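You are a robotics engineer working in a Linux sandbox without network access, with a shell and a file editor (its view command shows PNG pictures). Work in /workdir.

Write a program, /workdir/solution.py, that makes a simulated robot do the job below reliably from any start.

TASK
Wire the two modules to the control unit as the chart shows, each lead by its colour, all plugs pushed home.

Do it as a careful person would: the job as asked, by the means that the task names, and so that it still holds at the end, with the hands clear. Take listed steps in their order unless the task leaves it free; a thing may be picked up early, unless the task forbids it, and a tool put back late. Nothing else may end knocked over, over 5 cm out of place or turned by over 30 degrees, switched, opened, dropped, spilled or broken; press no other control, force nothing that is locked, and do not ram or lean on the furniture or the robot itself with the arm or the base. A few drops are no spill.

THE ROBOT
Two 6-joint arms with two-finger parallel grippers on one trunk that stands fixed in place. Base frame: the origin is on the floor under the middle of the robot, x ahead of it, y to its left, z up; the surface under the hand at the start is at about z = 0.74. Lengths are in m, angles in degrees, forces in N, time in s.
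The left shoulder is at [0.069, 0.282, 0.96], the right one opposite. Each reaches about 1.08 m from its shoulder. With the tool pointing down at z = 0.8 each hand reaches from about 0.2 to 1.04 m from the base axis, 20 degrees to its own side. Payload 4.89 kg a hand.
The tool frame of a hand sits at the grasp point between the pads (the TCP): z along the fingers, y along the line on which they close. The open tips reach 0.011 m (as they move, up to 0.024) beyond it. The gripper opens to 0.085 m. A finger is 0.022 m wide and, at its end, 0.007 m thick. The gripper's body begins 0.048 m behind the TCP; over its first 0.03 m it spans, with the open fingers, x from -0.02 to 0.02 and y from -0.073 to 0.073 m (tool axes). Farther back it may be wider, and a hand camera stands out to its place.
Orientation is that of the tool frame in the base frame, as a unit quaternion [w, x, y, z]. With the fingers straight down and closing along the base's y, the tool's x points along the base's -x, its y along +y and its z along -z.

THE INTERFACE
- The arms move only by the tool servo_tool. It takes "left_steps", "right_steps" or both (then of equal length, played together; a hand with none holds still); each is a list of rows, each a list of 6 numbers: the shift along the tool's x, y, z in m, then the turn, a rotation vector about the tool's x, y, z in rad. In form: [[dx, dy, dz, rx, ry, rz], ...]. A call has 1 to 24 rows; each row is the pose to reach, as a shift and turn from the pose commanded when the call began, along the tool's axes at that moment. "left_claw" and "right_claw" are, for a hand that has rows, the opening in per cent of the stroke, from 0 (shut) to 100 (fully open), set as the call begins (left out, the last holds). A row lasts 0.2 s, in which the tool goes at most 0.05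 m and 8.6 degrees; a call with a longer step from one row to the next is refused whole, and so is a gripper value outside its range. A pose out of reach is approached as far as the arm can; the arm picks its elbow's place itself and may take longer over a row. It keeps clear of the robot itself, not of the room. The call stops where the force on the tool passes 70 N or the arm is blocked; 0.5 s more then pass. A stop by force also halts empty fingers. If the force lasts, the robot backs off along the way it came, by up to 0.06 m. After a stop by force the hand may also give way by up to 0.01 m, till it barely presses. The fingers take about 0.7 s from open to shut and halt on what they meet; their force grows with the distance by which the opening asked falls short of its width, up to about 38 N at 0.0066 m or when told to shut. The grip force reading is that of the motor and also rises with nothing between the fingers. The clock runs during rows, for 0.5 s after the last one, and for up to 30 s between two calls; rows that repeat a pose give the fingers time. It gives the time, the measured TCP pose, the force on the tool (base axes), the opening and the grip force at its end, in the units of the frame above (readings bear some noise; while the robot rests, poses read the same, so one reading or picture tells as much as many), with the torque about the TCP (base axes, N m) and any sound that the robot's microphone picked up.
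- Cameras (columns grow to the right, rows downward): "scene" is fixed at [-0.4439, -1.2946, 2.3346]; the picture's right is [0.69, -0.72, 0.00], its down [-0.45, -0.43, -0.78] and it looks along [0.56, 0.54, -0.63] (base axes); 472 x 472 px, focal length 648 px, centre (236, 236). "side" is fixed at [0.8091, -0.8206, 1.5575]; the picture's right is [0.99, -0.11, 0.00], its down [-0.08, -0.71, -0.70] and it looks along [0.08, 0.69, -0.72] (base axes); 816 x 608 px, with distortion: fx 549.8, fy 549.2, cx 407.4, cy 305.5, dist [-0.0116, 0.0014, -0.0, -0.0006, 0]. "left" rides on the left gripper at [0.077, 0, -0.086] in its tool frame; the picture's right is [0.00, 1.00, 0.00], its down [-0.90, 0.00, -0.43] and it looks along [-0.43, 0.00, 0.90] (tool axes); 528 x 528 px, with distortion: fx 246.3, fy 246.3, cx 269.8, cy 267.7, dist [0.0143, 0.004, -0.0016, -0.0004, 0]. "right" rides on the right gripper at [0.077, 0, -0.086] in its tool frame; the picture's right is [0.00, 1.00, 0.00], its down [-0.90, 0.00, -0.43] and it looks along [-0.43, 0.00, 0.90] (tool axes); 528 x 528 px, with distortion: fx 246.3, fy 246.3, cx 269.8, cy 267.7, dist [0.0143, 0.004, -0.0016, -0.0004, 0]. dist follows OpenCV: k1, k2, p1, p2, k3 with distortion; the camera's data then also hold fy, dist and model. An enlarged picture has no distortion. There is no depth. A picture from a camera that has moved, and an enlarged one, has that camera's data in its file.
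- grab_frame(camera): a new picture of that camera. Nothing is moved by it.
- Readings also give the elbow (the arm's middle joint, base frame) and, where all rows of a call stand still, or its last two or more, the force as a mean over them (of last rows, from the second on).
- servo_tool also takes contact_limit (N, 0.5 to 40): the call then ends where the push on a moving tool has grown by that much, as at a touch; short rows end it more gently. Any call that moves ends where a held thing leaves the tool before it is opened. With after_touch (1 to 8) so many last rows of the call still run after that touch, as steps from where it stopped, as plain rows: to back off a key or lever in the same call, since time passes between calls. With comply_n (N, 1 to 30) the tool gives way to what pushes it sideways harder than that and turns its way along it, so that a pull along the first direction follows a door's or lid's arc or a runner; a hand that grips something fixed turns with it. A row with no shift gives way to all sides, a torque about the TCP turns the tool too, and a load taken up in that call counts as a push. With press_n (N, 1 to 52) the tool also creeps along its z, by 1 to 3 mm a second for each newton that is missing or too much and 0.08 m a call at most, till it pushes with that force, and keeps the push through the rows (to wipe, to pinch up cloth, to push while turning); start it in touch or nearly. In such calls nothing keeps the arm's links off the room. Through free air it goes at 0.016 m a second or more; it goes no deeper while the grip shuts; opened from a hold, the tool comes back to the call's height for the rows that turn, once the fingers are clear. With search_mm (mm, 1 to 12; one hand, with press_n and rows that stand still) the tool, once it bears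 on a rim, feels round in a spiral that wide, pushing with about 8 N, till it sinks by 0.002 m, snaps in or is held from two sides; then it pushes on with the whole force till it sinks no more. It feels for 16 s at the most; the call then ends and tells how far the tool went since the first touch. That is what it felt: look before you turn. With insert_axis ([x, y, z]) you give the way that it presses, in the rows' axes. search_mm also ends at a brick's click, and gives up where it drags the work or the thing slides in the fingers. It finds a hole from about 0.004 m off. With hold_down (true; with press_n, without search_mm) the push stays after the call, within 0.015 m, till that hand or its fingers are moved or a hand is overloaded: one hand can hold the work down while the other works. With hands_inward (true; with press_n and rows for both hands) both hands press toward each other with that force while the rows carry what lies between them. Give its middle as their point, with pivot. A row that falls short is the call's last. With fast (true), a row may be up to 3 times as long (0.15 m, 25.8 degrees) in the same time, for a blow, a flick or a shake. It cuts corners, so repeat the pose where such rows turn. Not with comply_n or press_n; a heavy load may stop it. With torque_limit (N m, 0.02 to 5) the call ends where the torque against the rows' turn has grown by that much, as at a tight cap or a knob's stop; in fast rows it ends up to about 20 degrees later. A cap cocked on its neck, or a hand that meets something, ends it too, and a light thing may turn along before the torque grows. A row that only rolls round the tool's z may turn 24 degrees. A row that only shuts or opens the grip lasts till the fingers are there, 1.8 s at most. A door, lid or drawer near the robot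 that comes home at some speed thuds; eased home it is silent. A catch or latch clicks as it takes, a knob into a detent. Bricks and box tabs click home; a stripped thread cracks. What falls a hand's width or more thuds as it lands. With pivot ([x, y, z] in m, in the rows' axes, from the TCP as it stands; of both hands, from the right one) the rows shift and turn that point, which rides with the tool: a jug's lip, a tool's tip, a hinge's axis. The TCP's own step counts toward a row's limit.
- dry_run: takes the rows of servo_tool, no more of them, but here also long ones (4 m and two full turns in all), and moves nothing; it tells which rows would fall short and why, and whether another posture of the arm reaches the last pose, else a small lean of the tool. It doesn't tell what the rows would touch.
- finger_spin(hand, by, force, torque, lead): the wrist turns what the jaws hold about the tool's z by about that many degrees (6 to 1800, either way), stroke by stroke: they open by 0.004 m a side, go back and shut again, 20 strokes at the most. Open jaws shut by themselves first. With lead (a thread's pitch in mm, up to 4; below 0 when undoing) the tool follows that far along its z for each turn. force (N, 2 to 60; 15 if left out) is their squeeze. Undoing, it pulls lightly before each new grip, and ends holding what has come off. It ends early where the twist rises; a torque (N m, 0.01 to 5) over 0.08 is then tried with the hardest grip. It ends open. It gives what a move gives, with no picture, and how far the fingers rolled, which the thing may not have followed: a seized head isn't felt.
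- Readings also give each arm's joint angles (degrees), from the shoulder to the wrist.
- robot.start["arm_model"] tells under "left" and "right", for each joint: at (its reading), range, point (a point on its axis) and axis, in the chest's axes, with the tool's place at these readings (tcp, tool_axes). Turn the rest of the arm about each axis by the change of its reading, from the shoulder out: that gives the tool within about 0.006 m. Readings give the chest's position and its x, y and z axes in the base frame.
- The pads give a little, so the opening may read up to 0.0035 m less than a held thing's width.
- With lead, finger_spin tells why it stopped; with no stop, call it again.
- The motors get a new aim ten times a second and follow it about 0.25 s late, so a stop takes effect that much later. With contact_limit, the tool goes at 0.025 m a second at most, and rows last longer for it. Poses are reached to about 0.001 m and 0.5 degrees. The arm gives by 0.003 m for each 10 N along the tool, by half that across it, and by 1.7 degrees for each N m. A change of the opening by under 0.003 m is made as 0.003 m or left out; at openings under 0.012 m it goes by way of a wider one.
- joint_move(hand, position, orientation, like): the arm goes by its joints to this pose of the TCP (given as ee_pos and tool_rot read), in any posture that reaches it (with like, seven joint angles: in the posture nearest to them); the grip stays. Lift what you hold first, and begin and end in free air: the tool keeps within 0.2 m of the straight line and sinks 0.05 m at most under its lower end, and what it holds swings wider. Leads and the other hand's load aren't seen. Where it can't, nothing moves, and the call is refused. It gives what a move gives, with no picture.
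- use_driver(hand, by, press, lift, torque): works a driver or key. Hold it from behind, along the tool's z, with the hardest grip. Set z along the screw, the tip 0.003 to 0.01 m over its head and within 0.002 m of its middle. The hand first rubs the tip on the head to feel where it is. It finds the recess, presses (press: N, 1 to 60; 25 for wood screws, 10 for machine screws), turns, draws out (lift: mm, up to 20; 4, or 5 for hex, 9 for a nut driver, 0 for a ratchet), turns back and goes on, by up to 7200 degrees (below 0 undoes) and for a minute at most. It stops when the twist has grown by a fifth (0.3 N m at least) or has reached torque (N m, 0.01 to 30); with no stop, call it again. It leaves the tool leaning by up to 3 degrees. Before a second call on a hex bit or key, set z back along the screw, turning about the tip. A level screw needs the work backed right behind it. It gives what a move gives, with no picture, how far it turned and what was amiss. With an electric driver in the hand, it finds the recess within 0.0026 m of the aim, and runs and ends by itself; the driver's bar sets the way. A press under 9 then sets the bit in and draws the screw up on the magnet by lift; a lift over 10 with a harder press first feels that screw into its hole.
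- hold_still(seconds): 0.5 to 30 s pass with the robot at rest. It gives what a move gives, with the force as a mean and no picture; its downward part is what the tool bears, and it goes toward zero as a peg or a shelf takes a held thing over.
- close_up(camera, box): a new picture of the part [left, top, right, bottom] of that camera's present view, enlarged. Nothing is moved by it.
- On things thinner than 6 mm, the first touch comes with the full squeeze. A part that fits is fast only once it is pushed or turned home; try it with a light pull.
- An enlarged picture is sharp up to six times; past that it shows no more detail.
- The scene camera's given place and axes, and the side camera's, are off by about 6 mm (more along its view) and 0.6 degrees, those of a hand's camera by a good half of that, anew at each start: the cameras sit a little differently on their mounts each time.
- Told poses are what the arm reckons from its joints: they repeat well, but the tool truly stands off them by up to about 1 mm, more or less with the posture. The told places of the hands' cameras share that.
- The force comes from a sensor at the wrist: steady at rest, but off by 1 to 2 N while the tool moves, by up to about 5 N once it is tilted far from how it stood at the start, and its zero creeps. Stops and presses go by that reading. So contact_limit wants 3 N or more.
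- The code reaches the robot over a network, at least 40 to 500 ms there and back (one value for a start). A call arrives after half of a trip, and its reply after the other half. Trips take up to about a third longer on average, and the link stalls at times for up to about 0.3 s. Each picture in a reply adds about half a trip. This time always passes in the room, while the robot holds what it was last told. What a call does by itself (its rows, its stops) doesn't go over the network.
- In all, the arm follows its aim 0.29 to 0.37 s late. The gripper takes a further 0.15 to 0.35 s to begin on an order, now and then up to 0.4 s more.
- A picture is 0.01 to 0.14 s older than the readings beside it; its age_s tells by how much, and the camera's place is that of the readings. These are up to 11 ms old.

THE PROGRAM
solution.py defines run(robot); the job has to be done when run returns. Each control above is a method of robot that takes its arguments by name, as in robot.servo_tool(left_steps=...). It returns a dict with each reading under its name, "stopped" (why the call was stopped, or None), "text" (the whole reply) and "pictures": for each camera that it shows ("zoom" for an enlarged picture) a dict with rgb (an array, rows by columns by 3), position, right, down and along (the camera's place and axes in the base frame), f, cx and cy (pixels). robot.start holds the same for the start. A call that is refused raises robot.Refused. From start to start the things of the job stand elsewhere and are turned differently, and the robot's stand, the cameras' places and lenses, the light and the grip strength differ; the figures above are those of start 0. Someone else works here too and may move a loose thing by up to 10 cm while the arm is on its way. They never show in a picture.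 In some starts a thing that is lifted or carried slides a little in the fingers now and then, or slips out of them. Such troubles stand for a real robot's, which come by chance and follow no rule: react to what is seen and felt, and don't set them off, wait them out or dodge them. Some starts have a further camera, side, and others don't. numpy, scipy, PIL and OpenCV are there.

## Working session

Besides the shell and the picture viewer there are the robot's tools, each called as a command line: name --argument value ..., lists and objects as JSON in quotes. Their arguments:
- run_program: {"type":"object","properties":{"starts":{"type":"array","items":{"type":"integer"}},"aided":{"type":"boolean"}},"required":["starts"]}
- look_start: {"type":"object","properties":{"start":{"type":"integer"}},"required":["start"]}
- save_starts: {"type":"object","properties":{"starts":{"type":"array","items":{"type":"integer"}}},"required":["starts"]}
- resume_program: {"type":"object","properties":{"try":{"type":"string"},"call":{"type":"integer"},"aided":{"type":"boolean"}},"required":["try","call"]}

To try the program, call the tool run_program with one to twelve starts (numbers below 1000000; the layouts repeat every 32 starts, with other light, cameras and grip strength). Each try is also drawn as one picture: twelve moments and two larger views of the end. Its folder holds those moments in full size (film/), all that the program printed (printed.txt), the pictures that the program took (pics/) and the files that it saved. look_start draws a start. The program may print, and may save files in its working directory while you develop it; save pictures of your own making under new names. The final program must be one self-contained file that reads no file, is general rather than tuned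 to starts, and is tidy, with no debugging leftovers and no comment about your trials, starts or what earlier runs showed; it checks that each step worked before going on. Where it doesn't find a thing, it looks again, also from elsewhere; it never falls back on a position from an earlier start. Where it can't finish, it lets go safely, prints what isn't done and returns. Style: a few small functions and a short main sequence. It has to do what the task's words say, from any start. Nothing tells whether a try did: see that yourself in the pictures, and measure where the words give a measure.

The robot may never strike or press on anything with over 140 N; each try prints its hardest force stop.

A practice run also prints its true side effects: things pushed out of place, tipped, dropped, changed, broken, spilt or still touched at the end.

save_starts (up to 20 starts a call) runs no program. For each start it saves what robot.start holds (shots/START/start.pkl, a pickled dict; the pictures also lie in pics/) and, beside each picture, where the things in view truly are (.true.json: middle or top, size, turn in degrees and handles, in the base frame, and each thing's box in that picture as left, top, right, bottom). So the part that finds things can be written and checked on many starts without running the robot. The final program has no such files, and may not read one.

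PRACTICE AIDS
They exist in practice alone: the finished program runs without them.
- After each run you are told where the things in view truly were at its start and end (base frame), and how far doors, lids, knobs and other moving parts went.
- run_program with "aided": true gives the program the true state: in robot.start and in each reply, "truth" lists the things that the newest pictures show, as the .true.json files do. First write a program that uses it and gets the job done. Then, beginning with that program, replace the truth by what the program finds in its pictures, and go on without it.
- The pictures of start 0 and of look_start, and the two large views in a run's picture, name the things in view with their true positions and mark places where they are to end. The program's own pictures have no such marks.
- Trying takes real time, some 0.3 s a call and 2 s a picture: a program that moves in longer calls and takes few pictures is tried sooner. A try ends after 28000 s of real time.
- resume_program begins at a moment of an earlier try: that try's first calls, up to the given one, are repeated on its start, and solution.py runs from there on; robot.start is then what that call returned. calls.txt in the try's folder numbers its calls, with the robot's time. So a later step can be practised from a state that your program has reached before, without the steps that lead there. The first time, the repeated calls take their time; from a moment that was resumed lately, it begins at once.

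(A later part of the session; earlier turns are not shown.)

```bash
cd /workdir && cat src/4_job.py
```

```text
# ---------------------------------------------------------------- taking and laying plugs

def grasp(yaw, tilt):
    """A tool's pose in a plug's frame. With yaw 0 or 180 it takes the sides, with 90 the body's ends."""
    lean = np.radians(abs(tilt))
    if yaw % 180:  # the tips' edge passes over the nose and the boot, and ends level with the body's top
        slide = max(FINGER_HALF_WIDTH - 0.003 / np.sin(lean), 0)
        return tool_down(yaw=yaw, tilt=tilt) @ pose((slide, 0, -FINGER_TIP - 0.005 / np.cos(lean)))
    height = 0.0015 - BODY[2] + FINGER_TIP * np.cos(lean) + FINGER_HALF_WIDTH * np.sin(lean)
    return tool_down((-0.002, 0, 0), yaw, tilt) @ pose((0, 0, -height / np.cos(lean)))


def levelled(plug):
    """A lying plug's pose as the closing fingers will square it up."""
    pitch = -np.degrees(np.arcsin(plug[2, 0]))
    if abs(pitch) < 5 and plug[2, 3] < BENCH + BODY[2] + 0.0025:
        return pose((*plug[:2, 3], BENCH + BODY[2]), heading(plug))
    return pose((*plug[:2, 3], max(plug[2, 3], BENCH + BODY[2])), heading(plug), np.clip(pitch, -20, 20))


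def turn_left_to_do(end, plug):
    """By how much a plug has to turn to face the boxes without a loop in its lead."""
    return (end.side * heading(plug) + 60) % 360 - 60


def room_for(bench, end, tool, opening):
    """How far the fingers in that pose keep from the other plugs; none if the gripper meets a box or the bench."""
    points = apply(tool, gripper_points(opening))
    if bench.gap(points) < 0.004 or points[8:, 2].min() < BENCH + 0.005:
        return 0
    fingers = apply(tool, grid((-0.007, 0, 0.007), (-opening / 2 - 0.004, opening / 2 + 0.004), (0.02, 0.005, -0.01)))
    others = [other.pose for other in bench.lying(end)] + [bench.seat(other) for other in bench.ends if other.home]
    return min((np.linalg.norm(fingers[:, None] - apply(other, grid(np.linspace(-0.014, 0.018, 5), [0], [0])),
                               axis=-1).min() for other in others), default=1)


def choose_grasp(bench, end, goal, plugging):
    """The best hand, grasp and opening that can take a plug where it lies and bring it to the goal, or None."""
    styles = [(0, 15), (0, 25), (0, 7), (0, 33)]
    if not plugging:
        styles += [(180, 15), (180, 0), (0, -10), (180, 28), (0, -25)]
        styles += [(yaw, tilt) for tilt in (15, 28, 38) for yaw in (90, -90)]
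    plug, tight = levelled(end.pose), [(None, 0.008)]
    hands = sorted(bench.hands.values(), key=lambda hand: -hand.side * (plug[1, 3] + goal[1, 3] - 2 * bench.middle))
    if plugging and end.colour == "blue" and not end.other.home:
        hands = [bench.hands[end.side]]
    for hand, play, (yaw, tilt) in product(hands, (0.014, 0.008), styles):
        hold, opening = grasp(yaw, tilt), 2 * BODY[0 if yaw % 180 else 1] + play
        start, finish = plug @ hold, goal @ hold
        turn = end.side * (turn_left_to_do(end, goal) - turn_left_to_do(end, plug))
        if (hand.plug is None and abs(tool_yaw(finish) - tool_yaw(start) - turn) < 90
                and all(hand.reaches(tool) for tool in (start, raised(start, 0.09), finish, raised(finish, 0.06)))
                and (plugging or room_for(bench, end, finish, opening) > ROOM)):
            room = room_for(bench, end, start, opening)
            if room > ROOM:
                return hand, hold, opening
            tight.append(((hand, hold, opening), room))
    return None if plugging else best_of(tight)[0]


def examine(bench, end, view, reach):
    """Measures a loose plug in a close view."""
    twins = [other.pose for other in bench.lying(end) if other.colour == end.colour]
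    plugs = [(plug, share - 5 * apart(plug, end.pose))
             for plug, share in plugs_in(bench, view, end.colour, end.pose[:3, 3], reach)
             if all(apart(plug, twin) > min(0.015, apart(plug, end.pose)) for twin in twins)]
    guess = best_of(plugs)[0] if plugs else end.pose
    flat = [fit_plug(view, end.colour, pose((*guess[:2, 3], BENCH + body[2]), heading(guess)), LYING, body)
            for body in (BODY, ON_ITS_SIDE)]
    fits = [(plug, share + 0.05) for plug, share in flat]
    for enough, yaws, pitches in ((0.9, [0], [0]), (0.6, (-30, 0, 30), (0, 20))):  # rolled, or held up by its lead
        if best_of(fits)[1] < enough:
            fits += [fit_plug(view, end.colour, raised(guess, 0.003 * any(turn)) @ pose((0, 0, 0), *turn), ANYHOW)
                     for turn in product(yaws, pitches, (0, 30, 60))]
    plug, share = best_of(fits)
    flat = best_of(flat)  # DEV
    note("  examine", end, show(flat[0]), np.round([flat[1]], 2), *([] if plug is flat[0] else [show(plug), np.round(share, 2), truth(plug)]))  # DEV
    if share < 0.45:
        raise Retry(f"the {end} isn't where it was")
    return plug


def measure_hold(end):
    """Measures how the plug sits in the fingers; tells whether that is about as expected."""
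    hand, expected = end.hand, end.held
    body, trust = (ON_ITS_SIDE, 0.02) if hand.width < NARROW else (BODY, 0.1)  # in a hold that hasn't slipped
    view = hand.look(expected[:3, 3], 0.026)
    plug, share = fit_plug(view, end.colour, expected, HELD, body, held=True)
    tight = plug, share  # DEV
    if share < 0.8:
        plug, share = best_of([(plug, share + trust)] + [
            fit_plug(view, end.colour, expected @ pose((x, 0, z), pitch=pitch), SLIPPED, body, held=True)
            for x, z, pitch in [(0, 0, 0), *product((-0.004, 0.004), (-0.004, 0.002), (-10, 10))]])
    note("  hold", show(inverse(expected) @ tight[0]), round(tight[1], 2), *([] if plug is tight[0] else [show(inverse(expected) @ plug), round(share, 2)]), "true", truth(expected), "width", hand.width)  # DEV
    keep("hold", view, end.colour, expected, hand.pose)  # DEV
    if share < 0.4:
        raise Retry(f"the {end} isn't seen in the fingers")
    hand.plug = inverse(hand.pose) @ plug
    return np.linalg.norm(untwist(inverse(expected) @ plug) / np.repeat([0.004, 0.08], 3)) < 1


def close_on(end, hand, plug, tool):
    """Lowers the open fingers round a plug and grips it."""
    hand.feel_to(tool)
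    hand.grip(0)
    hand.plug, end.hand = inverse(hand.pose) @ plug, hand
    note("  gripped", hand.name, hand.width, "off", show(inverse(tool) @ hand.pose), hand.force, "yaw", round(tool_yaw(inverse(plug) @ tool)), "tilt", round(np.degrees(np.arccos(-(inverse(plug) @ tool)[2, 2]))), "tips", round(1000 * (apply(hand.pose, gripper_points(0.017))[:8, 2].min() - BENCH), 1))  # DEV
    if abs(hand.width - 2 * np.abs(hand.plug[1, :3]) @ BODY) > 0.0025:
        raise Retry(f"the fingers didn't close squarely on the {end}")


def draw(bench, cable, *offsets):
    """Pinches a lead at that pose on it, draws it through these offsets and lets go. Tells whether a hand could."""
    for hand, yaw in product(bench.free_hands(cable), (0, 180)):
        tool = tool_down((*cable[:2, 3], BENCH + FINGER_TIP + 0.001), heading(cable) + yaw)
        if all(hand.reaches(stop) and bench.gap(apply(stop, gripper_points(PINCH))) > 0.004
               for stop in (tool, pose(offsets[-1]) @ tool)):
            hand.go(raised(tool, 0.05), PINCH)
            hand.feel_to(tool)
            hand.grip(0)
            note("  pinched", hand.width, show(inverse(tool) @ hand.pose))  # DEV
            try:
                hand.move(*[pose(offset) @ hand.pose for offset in offsets], contact_limit=GUARD)
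            except Retry as trouble:
                print(trouble)
            hand.grip(PINCH)
            hand.move(raised(hand.pose, 0.07), contact_limit=GUARD)
            return True
    return False


def far_stretch(bench, end):
    """The places (x, y) under a plug's own lead where that comes down from the other end's socket."""
    line = apply(bench.seat(end.other), grid(np.arange(-0.12, 0, 0.005), [0], [0]))
    return line[:, :2] if end.other.home else np.empty((0, 2))


def map_cables(bench, end, view):
    """The course of a lying plug's lead in a view from above, and the places (x, y) of all else that is in the way."""
    plug = levelled(end.pose)
    points = level_plane(np.add.outer(plug[:2, 3], (-0.28, 0.28)), BENCH + CABLE)[::2, ::2].reshape(-1, 3)
    shown = spot_cables(view, points, [bench.corners(name, 0.002) for name in bench.boxes])
    places, own = points[:, :2], shown[end.colour]
    cables = np.any(list(shown.values()), axis=0) | (places[:, 0] < bench.edge)
    path = trace_cable(plug, places[own], places[cables])
    gaps = KDTree(np.linspace(path[:-1], path[1:], 4).reshape(-1, 2)).query(places)[0]
    own &= (gaps < 0.006) | (np.abs(apply(inverse(plug), points)[:, :2]) < (0.028, 0.015)).all(1)
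    return path, np.r_[places[cables & ~own], far_stretch(bench, end), [plug[:2, 3] + 1]]


def plan_draws(bench, end, path, obstacles):
    """Ways to draw a plug back by its lead, the best first: the pinch's pose, its shift and the plug's."""
    def lack(room, places):
        return max(room - obstacles.query(places)[0].min(), 0)

    obstacles, plans = KDTree(obstacles), []
    anchor = None if end.other.loose else (bench.seat(end.other) if end.other.home else end.other.held)[:2, 3]
    for k, turn, length in product(range(3, min(len(path) - 1, 20)), range(-60, 61, 20), np.arange(0.03, 0.13, 0.015)):
        course = bearings(path[k + 1] - path[k - 1])
        shift = length * directions(course + turn)
        way = np.r_[path[:k], path[k] + np.arange(0, length + 0.01, 0.01)[:, None] * directions(course + turn)]
        stiff = 1 - k / 20  # near the pinch the lead moves with it, further off it follows its own course
        place = stiff * (path[0] + shift) + (1 - stiff) * way[round(100 * length)]
        cost = 3 * lack(0.021, way[k:k + 1]) + lack(0.012, way[k:]) + lack(0.035, [place]) + 0.04 * (length + k / 100)
        cost += 0.5 * max(0.07 - bench.gap([[*place, BENCH]]), 0) + max(bench.edge + 0.04 - way[-1, 0], 0)
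        cost += sum(0.5 * np.clip(0.03 - bench.outside_bow(lead, place[None])[0], 0, 0.06) for lead in bench.wired)
        if anchor is not None:
            reach = max(LENGTH[end.colour] - k / 100 - 0.05, np.linalg.norm(path[k] - anchor))
            cost += 3 * max(np.linalg.norm(path[k] + shift - anchor) - reach, 0)
        plans.append((cost, pose((*path[k], BENCH), course + 180), shift, place - path[0]))
    return [plan[1:] for plan in sorted(plans, key=lambda plan: plan[0])]


def draw_out(bench, end):
    """Pinches a plug's lead where it lies free, and draws the plug from a tight spot to a clear one."""
    for hand in bench.free_hands(end.pose)[:1]:
        above = [hand.aimed_at(apply(levelled(end.pose), (-0.06, 0, 0)), 0.28, 0, tilt) for tilt in (-15, 0, 15)]
        hand.go(next(filter(hand.reaches, above), above[-1]), STROKE)
        view = hand.look()
        keep("draw", view, end.colour, end.pose, bench.boxes, bench.edge)  # DEV
        for cable, shift, plug_shift in plan_draws(bench, end, *map_cables(bench, end, view))[:100]:
            if draw(bench, cable, (*shift / 2, 0.004), (*shift, 0.004)):
                note("  draw_out", end, show(cable), np.round(shift, 3), np.round(end.pose[:2, 3] + plug_shift, 3))  # DEV
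                end.pose = pose((*plug_shift, 0)) @ end.pose
                survey(bench, [end])
                return True
    return False


def is_covered(bench, end, view):
    """Whether another lead lies over a plug, or a fixed one so close that the fingers would take it too."""
    plug, boxes = levelled(end.pose), [bench.corners(name, 0.002) for name in bench.boxes]
    places = grid(np.arange(-0.07, 0.05, 0.001), np.arange(-0.035, 0.035, 0.001), [BODY[2]])
    body = grid((-0.018, 0.018), (-0.011, 0.011), (-0.01, 0.01))
    tail = np.r_[grid([-0.015], (-0.008, 0.008), (-0.008, 0.008)), grid([-0.1], (-0.05, 0.05), [-0.005])]
    points, own = apply(plug, places), [apply(plug, body), apply(plug, tail)]
    shown = spot_cables(view, points, boxes)
    shown[end.colour] = spot_cables(view, points, boxes + own)[end.colour]
    fixed = {left.colour for left, _ in bench.wired}
    counts = [(np.abs(places[where, :2]) < ((0.018, 0.016) if colour in fixed else (0.013, 0.006))).all(1).sum()
              for colour, where in shown.items()]
    if max(counts): note("  cables", dict(zip(shown, map(int, counts))))  # DEV
    return max(counts) >= 25 or any(np.linalg.norm(far_stretch(bench, end) - plug[:2, 3], axis=1) < 0.025)


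def lowest_grip(view, plug, tool):
    """A tool pose, raised as far as the fingertips need to stay above the bench and any lead beside the plug."""
    beside = apply(placed(plug, (*plug[:2, 3], BENCH + CABLE / 2)),
                   grid(np.linspace(-0.014, 0.014, 8), np.r_[-0.024:-0.0135:0.002, 0.014:0.0245:0.002], [0]))
    by_its_sides = abs(tool[:3, 1] @ plug[:3, 1]) > 0.5
    floor = BENCH + 0.001 + CABLE * (by_its_sides and view.shows_lead(beside).sum() > 2)
    return raised(tool, max(0, floor - apply(tool, gripper_points(2 * BODY[1]))[:8, 2].min()))


def take(bench, end, goal, plugging):
    """Looks at a plug from above and from close by, and grips it fit for that goal. Tells whether any grasp fits."""
    close = False
    for look in range(7):
        choice = choose_grasp(bench, end, goal, plugging)
        if choice is None:
            return False
        (hand, hold, opening), before = choice, end.pose
        hand.go(raised(levelled(before) @ hold, 0.035 if close else 0.09), opening)
        view = hand.look(before[:3, 3], 0.04 if close else 0.08)
        if not close: keep("far", view, end.colour, before, bench.boxes)  # DEV
        end.pose = examine(bench, end, view, 0.06 if close else 0.1)
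        if close and apart(before, end.pose) < 0.004 and before[:3, 0] @ end.pose[:3, 0] > 0.9:
            plug = levelled(end.pose)
            try:
                close_on(end, hand, plug, lowest_grip(view, plug, plug @ hold))
            except Retry:
                if end.hand is not None and hand.width < 0.012:
                    let_go(end)
                    draw_out(bench, end)
                raise
            return True
        close = close or look > 2 or not (is_covered(bench, end, view) and draw_out(bench, end))
    raise Retry(f"the views of the {end} don't agree")


def let_go(end, relief=(0, 0, 0)):
    """Opens the fingers, giving way by the relief, and lifts the hand off."""
    hand = end.hand
    end.pose, end.hand, hand.plug = end.held, None, None
    hand.shift(relief, opening=max(hand.width + 0.011, 0.028))
    hand.move(raised(hand.pose, 0.07), step=0.025)


def carry(end, *goals, guard=GUARD):
    """Moves a held plug through these poses, as long as the force on it stays under the guard."""
    hand = end.hand
    if hand.width > 0.012:
        hand.move(*[goal @ inverse(hand.plug) for goal in goals], step=0.025, contact_limit=guard)
    if hand.width < 0.012:
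        raise Retry(f"the {end} slipped out")


def lay(bench, end, goal):
    """Carries a held plug over the other leads and sets it down."""
    hand, plug = end.hand, end.held
    height = max(plug[2, 3], goal[2, 3] + 0.035)
< truncated lines 262-423 >
...ENCH + BODY[2]))
    survey(bench, [end, end.other])


def pair_blue_plugs(bench):
    """Pairs the blue plugs so that those of a lead lie in line and its length apart."""
    def misfit(left, right):
        askew = abs((inverse(left.pose) @ right.pose)[1, 3]) + abs((inverse(right.pose) @ left.pose)[1, 3])
        return abs(apart(left.pose, right.pose) - LENGTH["blue"]) + 0.1 * askew

    (a, b), (c, d) = bench.leads[3:]
    note("pairing", round(misfit(a, d) + misfit(c, b), 3), round(misfit(a, b) + misfit(c, d), 3))  # DEV
    if misfit(a, d) + misfit(c, b) < misfit(a, b) + misfit(c, d):
        b.swap(d)


def clear_front(bench):
    """Moves those plugs of the long leads that the short leads would cover, the foremost first."""
    ends = [end for end in bench.ends if end.colour not in SHORT_LEADS]
    moves = dict.fromkeys(ends, 0)
    survey(bench, ends)
    pair_blue_plugs(bench)
    while in_the_way := [end for end in ends if end.seen and moves[end] < 2 and
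                         hindrance(bench, end.pose[None, :2, 3])[0] > 0.02 + 0.015 * moves[end]]:
        end = min(in_the_way, key=lambda end: end.pose[0, 3])
        moves[end] += 1
        persist(move_out, bench, end, tries=2)


def make_ready(bench, end):
    """Lays a plug so that a hand can take it the right way for its socket."""
    plug, seat = levelled(end.pose), bench.seat(end)
    turn = turn_left_to_do(end, plug)
    y = np.clip(np.clip(plug[1, 3], seat[1, 3] - 0.38, seat[1, 3] + 0.38), bench.middle - 0.42, bench.middle + 0.42)
    face = bench.face(y - 0.1, y + 0.1)
    wish = np.array([np.clip(plug[0, 3], face - 0.13, face - 0.08), y])
    places = wish + grid(np.arange(-0.04, 0.011, 0.005), np.arange(-0.08, 0.081, 0.01))
    costs = np.linalg.norm(places - wish, axis=1) + crowding(bench, end, places)
    if not end.other.loose:
        anchor = bench.seat(end.other) if end.other.home else end.other.held
        reach = max(apart(plug, anchor), 0.18) if end.other.home else apart(plug, anchor) - 0.015
        costs += 5 * np.maximum(np.linalg.norm(places - anchor[:2, 3], axis=1) - reach, 0)
    note("make_ready", end, show(plug), "turn", round(turn))  # DEV
    yaw = end.side * np.clip(turn, 0, 45 if end.other.home and end.colour in SHORT_LEADS else 80)
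    relocate(bench, end, places, np.full(len(places), yaw), costs)


def untwist_lead(end):
    """Lets go of a plug a little above the bench, so that its twisted lead rolls it upright."""
    note("  untwist", end)  # DEV
    carry(end, pose((0, -0.01 * end.side, 0.025)) @ end.held)
    let_go(end)


def fetch(bench, end):
    """Gets a plug into a hand, held the right way for its socket. A blue one is keyed, and narrower on its side."""
    for attempt in range(4):
        if end.hand is not None:
            return
        find(bench, [end])
        if turn_left_to_do(end, end.pose) > 135 or not take(bench, end, bench.seat(end), True):
            make_ready(bench, end)
        elif end.colour == "blue" and end.hand.width < NARROW and attempt < 2:
            untwist_lead(end)
    if end.hand is None:
        raise Retry(f"the {end} can't be taken the right way")


# ---------------------------------------------------------------- plugging in

def locate_box(bench, hand, end):
    """Looks at an end's box from above its socket; returns the picture and the plug's pose when home."""
    box = bench.boxes[end.box]
    view = hand.look(apply(box, (0, 0.7 * LABELS[end.box][end.socket][0], SOCKET_HEIGHT)), 0.09)
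    seen, share = fit_box(view, end.box, box)
    note("  box", end.box, show(inverse(box) @ seen), round(share, 2))  # DEV
    if share < 0.2:
        seen = search_box(bench.boxes, hand.look(), end.box)
        if seen is None:
            bench.moved.add(end.box)
            raise Retry(f"box {end.box} isn't where it was")
    bench.boxes[end.box] = placed(seen, (*seen[:2, 3], BENCH))
    return view, end.seat(seen)


def bring_to_socket(bench, end):
    """Carries a held plug over its socket, finds that anew and lowers the plug before it; returns its seat."""
    plug, over = end.held, raised(bench.seat(end), 0.07)
    lifted = placed(plug, (*plug[:2, 3], max(plug[2, 3], over[2, 3] - 0.03)))
    face = bench.face(plug[1, 3], over[1, 3])
    if end.colour in SHORT_LEADS and end.other.loose:  # widens the bow, so that the trailing plug keeps to its side
        face = min(face, end.other.pose[0, 3] - 0.035)

    def way(x, near):
        return lifted, placed(lifted, (min(x, plug[0, 3]), *lifted[1:3, 3])), placed(near, (x, *near[1:3, 3])), over

    end.hand.make_room(over)
    try:
        carry(end, *way(face - 0.065, over))
    except Caught:
        carry(end, *way(face - 0.24, raised(over, -0.04)))  # round the front of the bows
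    _, seat = locate_box(bench, end.hand, end)
    before = seat @ pose((-NOSE[end.colour] - 0.014, 0, 0))
    carry(end, raised(before, 0.07), before)
    return seat


def line_up(end, seat):
    """Measures the hold where no label lies behind the plug, and sets its nose just before the socket."""
    for _ in range(3):
        carry(end, seat @ pose((-0.04, 0, 0)), guard=None)
        if measure_hold(end):
            break
    goal = seat @ pose((-NOSE[end.colour] - 0.003, 0, 0))
    for _ in range(3):
        carry(end, goal, guard=None)
        if np.abs((inverse(goal) @ end.held)[1:3, 3]).max() < 0.0005:
            break


def push(end, seat, overshoot):
    """Pushes a plug in till it snaps or sticks, and at most by overshoot past its seat, as the box may slide.

    Returns how far it has come past its seat, or None if it snapped in.
    """
    hand, axis, zero = end.hand, seat[:3, 0], end.hand.force
    zero_moment = hand.moment  # DEV

    def past():
        return (inverse(seat) @ end.held)[0, 3]

    stopped = hand.shift(axis * max(-past() - 0.004, 0.002))
    while not hand.snapped:
        force = hand.force - zero
        along = -force @ axis
        note("    push", round(-past() * 1000, 1), np.round(force, 1), np.round(hand.moment - zero_moment + np.cross(hand.pose[:3, 3] - (hand.pose @ hand.plug @ pose((0.02, 0, 0)))[:3, 3], force), 2))  # DEV
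        on_rim = along > 14 and past() < 0.0025 - NOSE[end.colour]
        if stopped or on_rim or along > 45 or past() > overshoot or hand.width < 0.012:
            return past()
        stopped = hand.shift(axis * 0.003 + 0.0001 * (force + along * axis))
    note("    push", round(-past() * 1000, 1), np.round(hand.force - zero, 1), "True")  # DEV
    hand.shift(axis * 0.0015)
    return None


def leave_in_socket(end, seat):
    end.home = True
    let_go(end, 0.00025 * max(-end.hand.force @ seat[:3, 0] - 5, 0) * -seat[:3, 0])


def look_into_socket(bench, hand, end):
    """An end's seat, and how far out of it its plug is seen to stand."""
    for yaw in (0, 30, -30):
        hand.go(raised(bench.seat(end) @ grasp(0, 15) @ pose(yaw=yaw), 0.07), 0.028)
        view, seat = locate_box(bench, hand, end)
        plug, share = best_of(fit_plug(view, end.colour, seat @ pose((x, 0, 0)), SEATED, body)
                              for x in (0, -0.005) for body in (BODY, ON_ITS_SIDE))
        note("  is_home", end, show(inverse(seat) @ plug), round(share, 2), "true", truth(seat))  # DEV
        if share > 0.3:
            return seat, -(inverse(seat) @ plug)[0, 3]
    end.home = False
    raise Retry(f"the {end} isn't in its socket")


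def check_home(bench, end, snapped=True):
    """Looks whether a plug is flush in its socket; takes it anew and pushes if it isn't or if it didn't snap."""
    hand = bench.free_hands(bench.seat(end))[0]
    for _ in range(4):
        seat, out = look_into_socket(bench, hand, end)
        if snapped and out < 0.0022:
            return
        plug, end.home = seat @ pose((-out, 0, 0)), False
        hand.move(raised(plug @ grasp(0, 15), 0.025))
        close_on(end, hand, plug, plug @ grasp(0, 15))
        push(end, seat, 0.06)
        leave_in_socket(end, seat)
        snapped = True
    end.home = False
    raise Retry(f"the {end} doesn't go home")


def connect(bench, end):
    """Gets one end of a lead home."""
    while bench.moved:
        find_box_again(bench, bench.moved.pop())
    if end.home:
        return check_home(bench, end)
    fetch(bench, end)
    seat = bring_to_socket(bench, end)
    for _ in range(3):
        line_up(end, seat)
        past = push(end, seat, 0.004)
        if past is None or past > 0.0025 - NOSE[end.colour]:
            leave_in_socket(end, seat)
            return check_home(bench, end, past is None)
    raise Retry(f"the {end} doesn't enter its socket")


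# ---------------------------------------------------------------- the leads

def choose_outer_plug(bench, first, second):
    find(bench, [first, second])
    if abs(first.pose[1, 3] - bench.middle) < abs(second.pose[1, 3] - bench.middle):
        first.swap(second)


def free_lead(bench, outer, inner):
    """Draws a short lead out if it runs under its module: sideways, so that the module stays where it is."""
    note("free_lead", round(bench.gap(apply(inner.pose, [(-0.13, 0, 0)])), 3))  # DEV
    if bench.gap(apply(inner.pose, [(-0.13, 0, 0)])) > 0.01:
        return
    plug = levelled(outer.pose)
    y = np.clip(plug[1, 3] + 0.13 * SHORT_LEADS[outer.colour], bench.middle - 0.58, bench.middle + 0.58)
    goal = placed(plug, (plug[0, 3] - 0.04, y, plug[2, 3]))
    if take(bench, outer, goal, False):
        carry(outer, raised(outer.held, 0.01), raised(goal, 0.035), guard=2 * GUARD)
        bench.moved.add(inner.box)
        lay(bench, outer, goal)
        survey(bench, [outer, inner])


def wire_short_lead(bench, lead):
    """Brings a short lead round from beside its module, outer plug first, with the other trailing."""
    first, second = sorted(lead, key=lambda end: end.box != "unit")
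    persist(choose_outer_plug, bench, first, second, tries=1)
    persist(free_lead, bench, first, second, tries=2)
    if persist(connect, bench, first):
        second.pose = bench.seat(first) @ pose((-0.1, 0.15 * second.side, 0))
    persist(connect, bench, second)


def cross(leads):
    """Whether the straight lines between the plugs of two leads cross or come close."""
    lines = np.array([[end.pose[:2, 3] for end in lead[::-1]] for lead in leads])
    shared = lines[:, 0, 1].max(), lines[:, 1, 1].min()
    gaps = np.subtract(*(np.interp(shared, line[:, 1], line[:, 0]) for line in lines))
    return gaps.min() < 0.02 and gaps.max() > -0.02


def order_blue_leads(bench):
    """Settles which blue lead goes first, and where: it is to lie on top and to leave the other's plugs free."""
    def rest(lead):
        return next(other for other in bench.leads[3:] if other is not lead)

    def cost(lead, sockets):
        own, others = (np.array([end.pose[:2, 3] for end in ends]) for ends in (lead, rest(lead)))
        on_top = max(end.layer for end in lead) > max(end.layer for end in rest(lead))
        covering = np.clip(0.055 - bench.outside_bow(sockets, others), 0, 0.07).sum()
        return covering + 0.1 * (own - others)[:, 0].mean() - on_top * (0.07 if cross(bench.leads[3:]) else 0.015)

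    lead, sockets = min(product(bench.leads[3:], repeat=2), key=lambda choice: cost(*choice))
    note("  blue order", *sockets, cross(bench.leads[3:]), [e.layer for e in bench.ends[6:]], [round(cost(*c), 3) for c in product(bench.leads[3:], repeat=2)])  # DEV
    for end, twin in zip(lead, sockets):
        end.swap(twin)
    bench.leads[3:] = sockets, rest(sockets)


def hang_together(left, right):
    """Draws two held plugs gently apart and feels whether they are on one lead."""
    for end in (right, left):
        carry(end, raised(end.held, 0.02))
    hand, tail = left.hand, (BOOT[1, 0], 0, 0)
    way = apply(left.held, tail) - apply(right.held, tail)
    slack = LENGTH["blue"] + 2 * tail[0] - np.linalg.norm(way)
    if slack > 0.015:
        carry(left, pose((slack - 0.01) * unit(way)) @ left.held)
    before = hand.pose  # DEV
    taut = hand.follow(poses_between(hand.pose, pose(0.05 * unit(way)) @ hand.pose, 0.0025), contact_limit=4)
    note("  taut", bool(taut), "slack", round(slack, 4), "went", round(apart(before, hand.pose), 4), hand.force, right.hand.force)  # DEV
    hand.shift(-0.015 * unit(way))
    if min(hand.width, right.hand.width) < 0.012:
        raise Retry("a blue plug slipped out")
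    return bool(taut)


def take_both_ends(bench, left, right):
    """Takes both ends of a long lead, so that neither strays."""
    find(bench, [left, right])
    fetch(bench, left)
    fetch(bench, right)
    if left.hand is None:
        raise Retry(f"the {left} had to be set down")


def take_first_blue_lead(bench, *ends):
    find(bench, ends)
    order_blue_leads(bench)
    (left, right), (_, twin) = bench.leads[3:]
    take_both_ends(bench, left, right)
    if not hang_together(left, right):
        set_down(bench, right)
        right.swap(twin)
        raise Retry("the two blue plugs were of different leads")


def hold_up(bench, end, y):
    """Lifts a held plug to that y, in front of the sockets."""
    plug = end.held
    x = min(plug[0, 3], bench.face(bench.middle, plug[1, 3]) - 0.1)
    carry(end, pose((0, -0.01 * end.side, 0.03)) @ plug, pose((x, y, BENCH + 0.06), 70 * end.side))


def give_slack(bench, left, right):
    """Holds a lead's left plug where the right one reaches its socket with ease, without pulling it taut."""
    y = np.clip(left.held[1, 3], *(bench.seat(right)[1, 3] + np.array([0.3, 0.38])))
    if y > left.held[1, 3] - 0.02:
        hold_up(bench, right, right.held[1, 3] + y - left.held[1, 3] + 0.04)
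    hold_up(bench, left, y)


def wire_held_lead(bench, left, right):
    if left.hand is not None:
        persist(give_slack, bench, left, right, tries=1)
    persist(connect, bench, right)
    persist(connect, bench, left)


def wire_blue_leads(bench):
    if persist(take_first_blue_lead, bench, *bench.leads[3], *bench.leads[4]):
        wire_held_lead(bench, *bench.leads[3])
        persist(take_both_ends, bench, *bench.leads[4], tries=2)
        wire_held_lead(bench, *bench.leads[4])


def check_all(bench):
    """Looks at every plug once more, and connects again those that have come out."""
    for end in sorted(bench.ends, key=lambda end: -bench.seat(end)[1, 3]):
        persist(connect, bench, end, tries=3)


def park(bench):
    for hand in bench.hands.values():
        hand.park()


def run(robot):
    bench = Bench(robot)
    red, black, (orange_left, orange_right) = bench.leads[:3]
    if persist(find_boxes, bench, tries=2):
        persist(clear_front, bench)
        wire_short_lead(bench, red)
        wire_short_lead(bench, black)
        persist(connect, bench, orange_left)
        wire_blue_leads(bench)
        persist(connect, bench, orange_right)
        check_all(bench)
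    persist(park, bench)
    for end in bench.ends:
        if not end.home:
            print(f"Not done: the {end} isn't home.")
```

```bash
cd /workdir && sed -n 258,428p src/4_job.py
```

```text
def lay(bench, end, goal):
    """Carries a held plug over the other leads and sets it down."""
    hand, plug = end.hand, end.held
    height = max(plug[2, 3], goal[2, 3] + 0.035)
    carry(end, placed(plug, (*plug[:2, 3], height)), placed(goal, (*goal[:2, 3], height)))
    try:
        carry(end, raised(goal, 0.01))
    except Caught:  # on something that the lead has drawn along
        goal = pose((-0.045 if goal[0, 3] > bench.edge + 0.09 else 0.045, 0, 0)) @ goal
        carry(end, raised(goal, 0.035), raised(goal, 0.01))
    hand.feel_to(goal @ inverse(hand.plug))
    end.layer = 1 + max(other.layer for other in bench.ends)
    let_go(end)


def nearness(bench, end, places):
    """A cost for a plug at these places (x, y) that grows as other plugs leave the fingers no room."""
    return sum(4 * np.maximum(0.056 - np.linalg.norm(places - other.pose[:2, 3], axis=1), 0)
               for other in bench.lying(end))


def crowding(bench, end, places):
    """A cost for laying a plug at these places (x, y): on other leads, near other plugs or at the bench's edge."""
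    view = bench.overviews[LEFT if places[:, 1].mean() > bench.middle else RIGHT]
    footprint = grid(np.linspace(-0.018, 0.018, 13), np.linspace(-0.02, 0.02, 5), [BENCH + CABLE / 2])
    cost = 0.6 * view.shows_lead(np.pad(places, ((0, 0), (0, 1)))[:, None] + footprint).mean(1)
    cost += 4 * np.maximum(bench.edge + 0.045 - places[:, 0], 0)
    return cost + 10 * np.maximum(np.abs(places[:, 1] - bench.middle) - 0.56, 0) + nearness(bench, end, places)


def lay_nearby(bench, end):
    plug = end.held
    x = min(plug[0, 3], bench.face(plug[1, 3] - 0.05, plug[1, 3] + 0.05) - 0.075)
    places = [x, plug[1, 3]] + grid(np.arange(-0.1, 0.011, 0.005), np.arange(-0.06, 0.061, 0.01))
    costs = 0.5 * np.linalg.norm(places - plug[:2, 3], axis=1) + crowding(bench, end, places)
    if plug[2, 3] > BENCH + 0.025:
        carry(end, placed(plug, (x, *plug[1:3, 3])), guard=None)
    lay(bench, end, placed(plug, (*places[costs.argmin()], BENCH + BODY[2])))


def set_down(bench, end):
    """Empties the hand that took this plug: lays it at a free place, or else just lets go."""
    for step in (lay_nearby, lambda _, end: let_go(end)):
        try:
            if end.hand is not None:
                step(bench, end)
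        except Retry as trouble:
            print(trouble)


def persist(step, bench, *ends, tries=4):
    """Tries a step on these ends till it works, setting them down after each failure; tells whether it did."""
    for _ in range(tries):
        note("==", step.__name__, *ends[:1], _)  # DEV
        try:
            step(bench, *ends)
            return True
        except (Retry, ValueError) as trouble:  # the latter where a picture leaves nothing to fit
            print(trouble)
            for end in ends:
                set_down(bench, end)
    return False


# ---------------------------------------------------------------- rearranging leads

def segment_distance(point, starts, finish):
    along = np.clip(((point - starts) * (finish - starts)).sum(1) / ((finish - starts) ** 2).sum(1), 0, 1)
    return np.linalg.norm(point - starts - along[:, None] * (finish - starts), axis=1)


def relocate(bench, end, places, yaws, costs):
    """Lays a plug at the cheapest of these places (x, y) to which a hand can bring it; returns its index."""
    for index in np.argsort(costs)[:80:4]:
        goal = pose((*places[index], BENCH + BODY[2]), yaws[index])
        if take(bench, end, goal, False):
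            note("  lay", end, show(goal), "cost", round(costs[index], 3))  # DEV
            lay(bench, end, goal)
            return index
    draw_out(bench, end)
    raise Retry(f"no hand could get at the {end}")


def find_overhang(bench, end):
    """Where a lead of that end's colour leaves the bench without coming back, or None."""
    for side, y in ((end.side, 0.1), (end.side, 0.35), (-end.side, 0.15)):
        hand, y = bench.hands[side], bench.middle + side * y
        if hand.plug is not None:
            continue
        for distance in (0.35, 0.22):
            hand.go(hand.aimed_at((bench.edge + 0.02, y, BENCH), distance, 0, 0), STROKE)
            cable = spot_overhang(hand.look(), end.colour, bench.edge, y)
            if cable is None:
                break
            y = cable[1, 3]
        else:
            return cable
    return None


def pull_in(bench, end, cable):
    """Pinches a lead where it hangs below that pose at the edge, as low as it can, and lays its end on the bench."""
    hand, y = bench.free_hands(cable)[0], cable[1, 3] + 0.025 * cable[1, 0]
    for depth in (0.14, 0.08, 0.03):
        tool = tool_down((bench.edge - 0.027, y, BENCH - depth), 0, 45)
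        before = pose((-0.05, 0, 0)) @ tool
        hand.go(before, STROKE)
        hand.feel_to(tool)
        hand.grip(0)
        note("  pull_in", end, show(cable), depth, hand.width, show(hand.pose))  # DEV
        if hand.width > 0.002:
            break
        hand.move(before, opening=STROKE)
    aside = end.side * max(end.side * y, end.side * end.other.pose[1, 3] + 0.15 + depth)
    x = bench.face(aside - 0.1, aside + 0.1) - 0.13
    stops = [(bench.edge - 0.04, y, BENCH - depth), (bench.edge - 0.04, y, BENCH + 0.07 + depth),
             (x, aside, BENCH + 0.07 + depth), (x, aside - end.side * depth, BENCH + 0.06)]
    try:
        hand.move(*[placed(tool, stop) for stop in stops], contact_limit=GUARD)
    finally:
        hand.grip(STROKE / 2)
    end.pose, end.seen = pose((x, aside, BENCH)), False


def find(bench, ends):
    """Makes sure of where these ends lie, and brings back any that hang over the edge."""
    for _ in range(3):
        missing = survey(bench, ends)
        if not missing:
            return
        cable = find_overhang(bench, missing[0])
        if cable is None:
            break
        pull_in(bench, missing[0], cable)
    raise Retry(f"the {missing[0]} isn't seen")


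def hindrance(bench, places):
    """How much a plug at these places (x, y) would lie under the bows to come or under the sockets."""
    red, black, _, blue, _ = (np.maximum(0.05 - bench.outside_bow(lead, places), 0) for lead in bench.leads)
    faces = np.where(places[:, 1] > bench.middle, bench.face(bench.middle, 1), bench.face(-1, bench.middle))
    sockets = np.minimum(places[:, 0] - faces + 0.09, 0.38 - np.abs(places[:, 1] - bench.middle))
    return red + black + 0.3 * np.minimum(blue, 0.05) + np.maximum(sockets, 0)


def clearing_places(bench, end):
    """Places (x, y) for a long lead's plug, with its yaw, where the far plug would be drawn to, and a cost."""
    here, far = end.pose[:2, 3], end.other.pose[:2, 3]
    places = here + grid(np.arange(-0.22, 0.02, 0.005), end.side * np.arange(-0.04, 0.25, 0.01))
    drawn = np.maximum(np.linalg.norm(places - far, axis=1) - LENGTH[end.colour], 0)
    trailing = far + drawn[:, None] * unit(here - far)
    behind = here + 0.58 * (far - here)
    worse = np.maximum(hindrance(bench, trailing) - hindrance(bench, far[None]), 0)
    costs = 3 * (hindrance(bench, places) + worse) + crowding(bench, end, places)
    costs += 0.25 * np.linalg.norm(places - here, axis=1) + 0.3 * drawn + 0.5 * nearness(bench, end.other, trailing)
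    for other in bench.lying(end):
        costs += 4 * np.maximum(0.035 - segment_distance(other.pose[:2, 3], places, behind), 0)
    return places, bearings(places - behind), trailing, costs


def move_out(bench, end):
    """Lays a long lead's plug clear of the bows to come, so that its own lead covers no other plug."""
    find(bench, [end])
    places, yaws, trailing, costs = clearing_places(bench, end)
    chosen = relocate(bench, end, places, yaws, costs)
    end.other.pose = placed(end.other.pose, (*trailing[chosen], BENCH + BODY[2]))
    survey(bench, [end, end.other])


def pair_blue_plugs(bench):
    """Pairs the blue plugs so that those of a lead lie in line and its length apart."""
```

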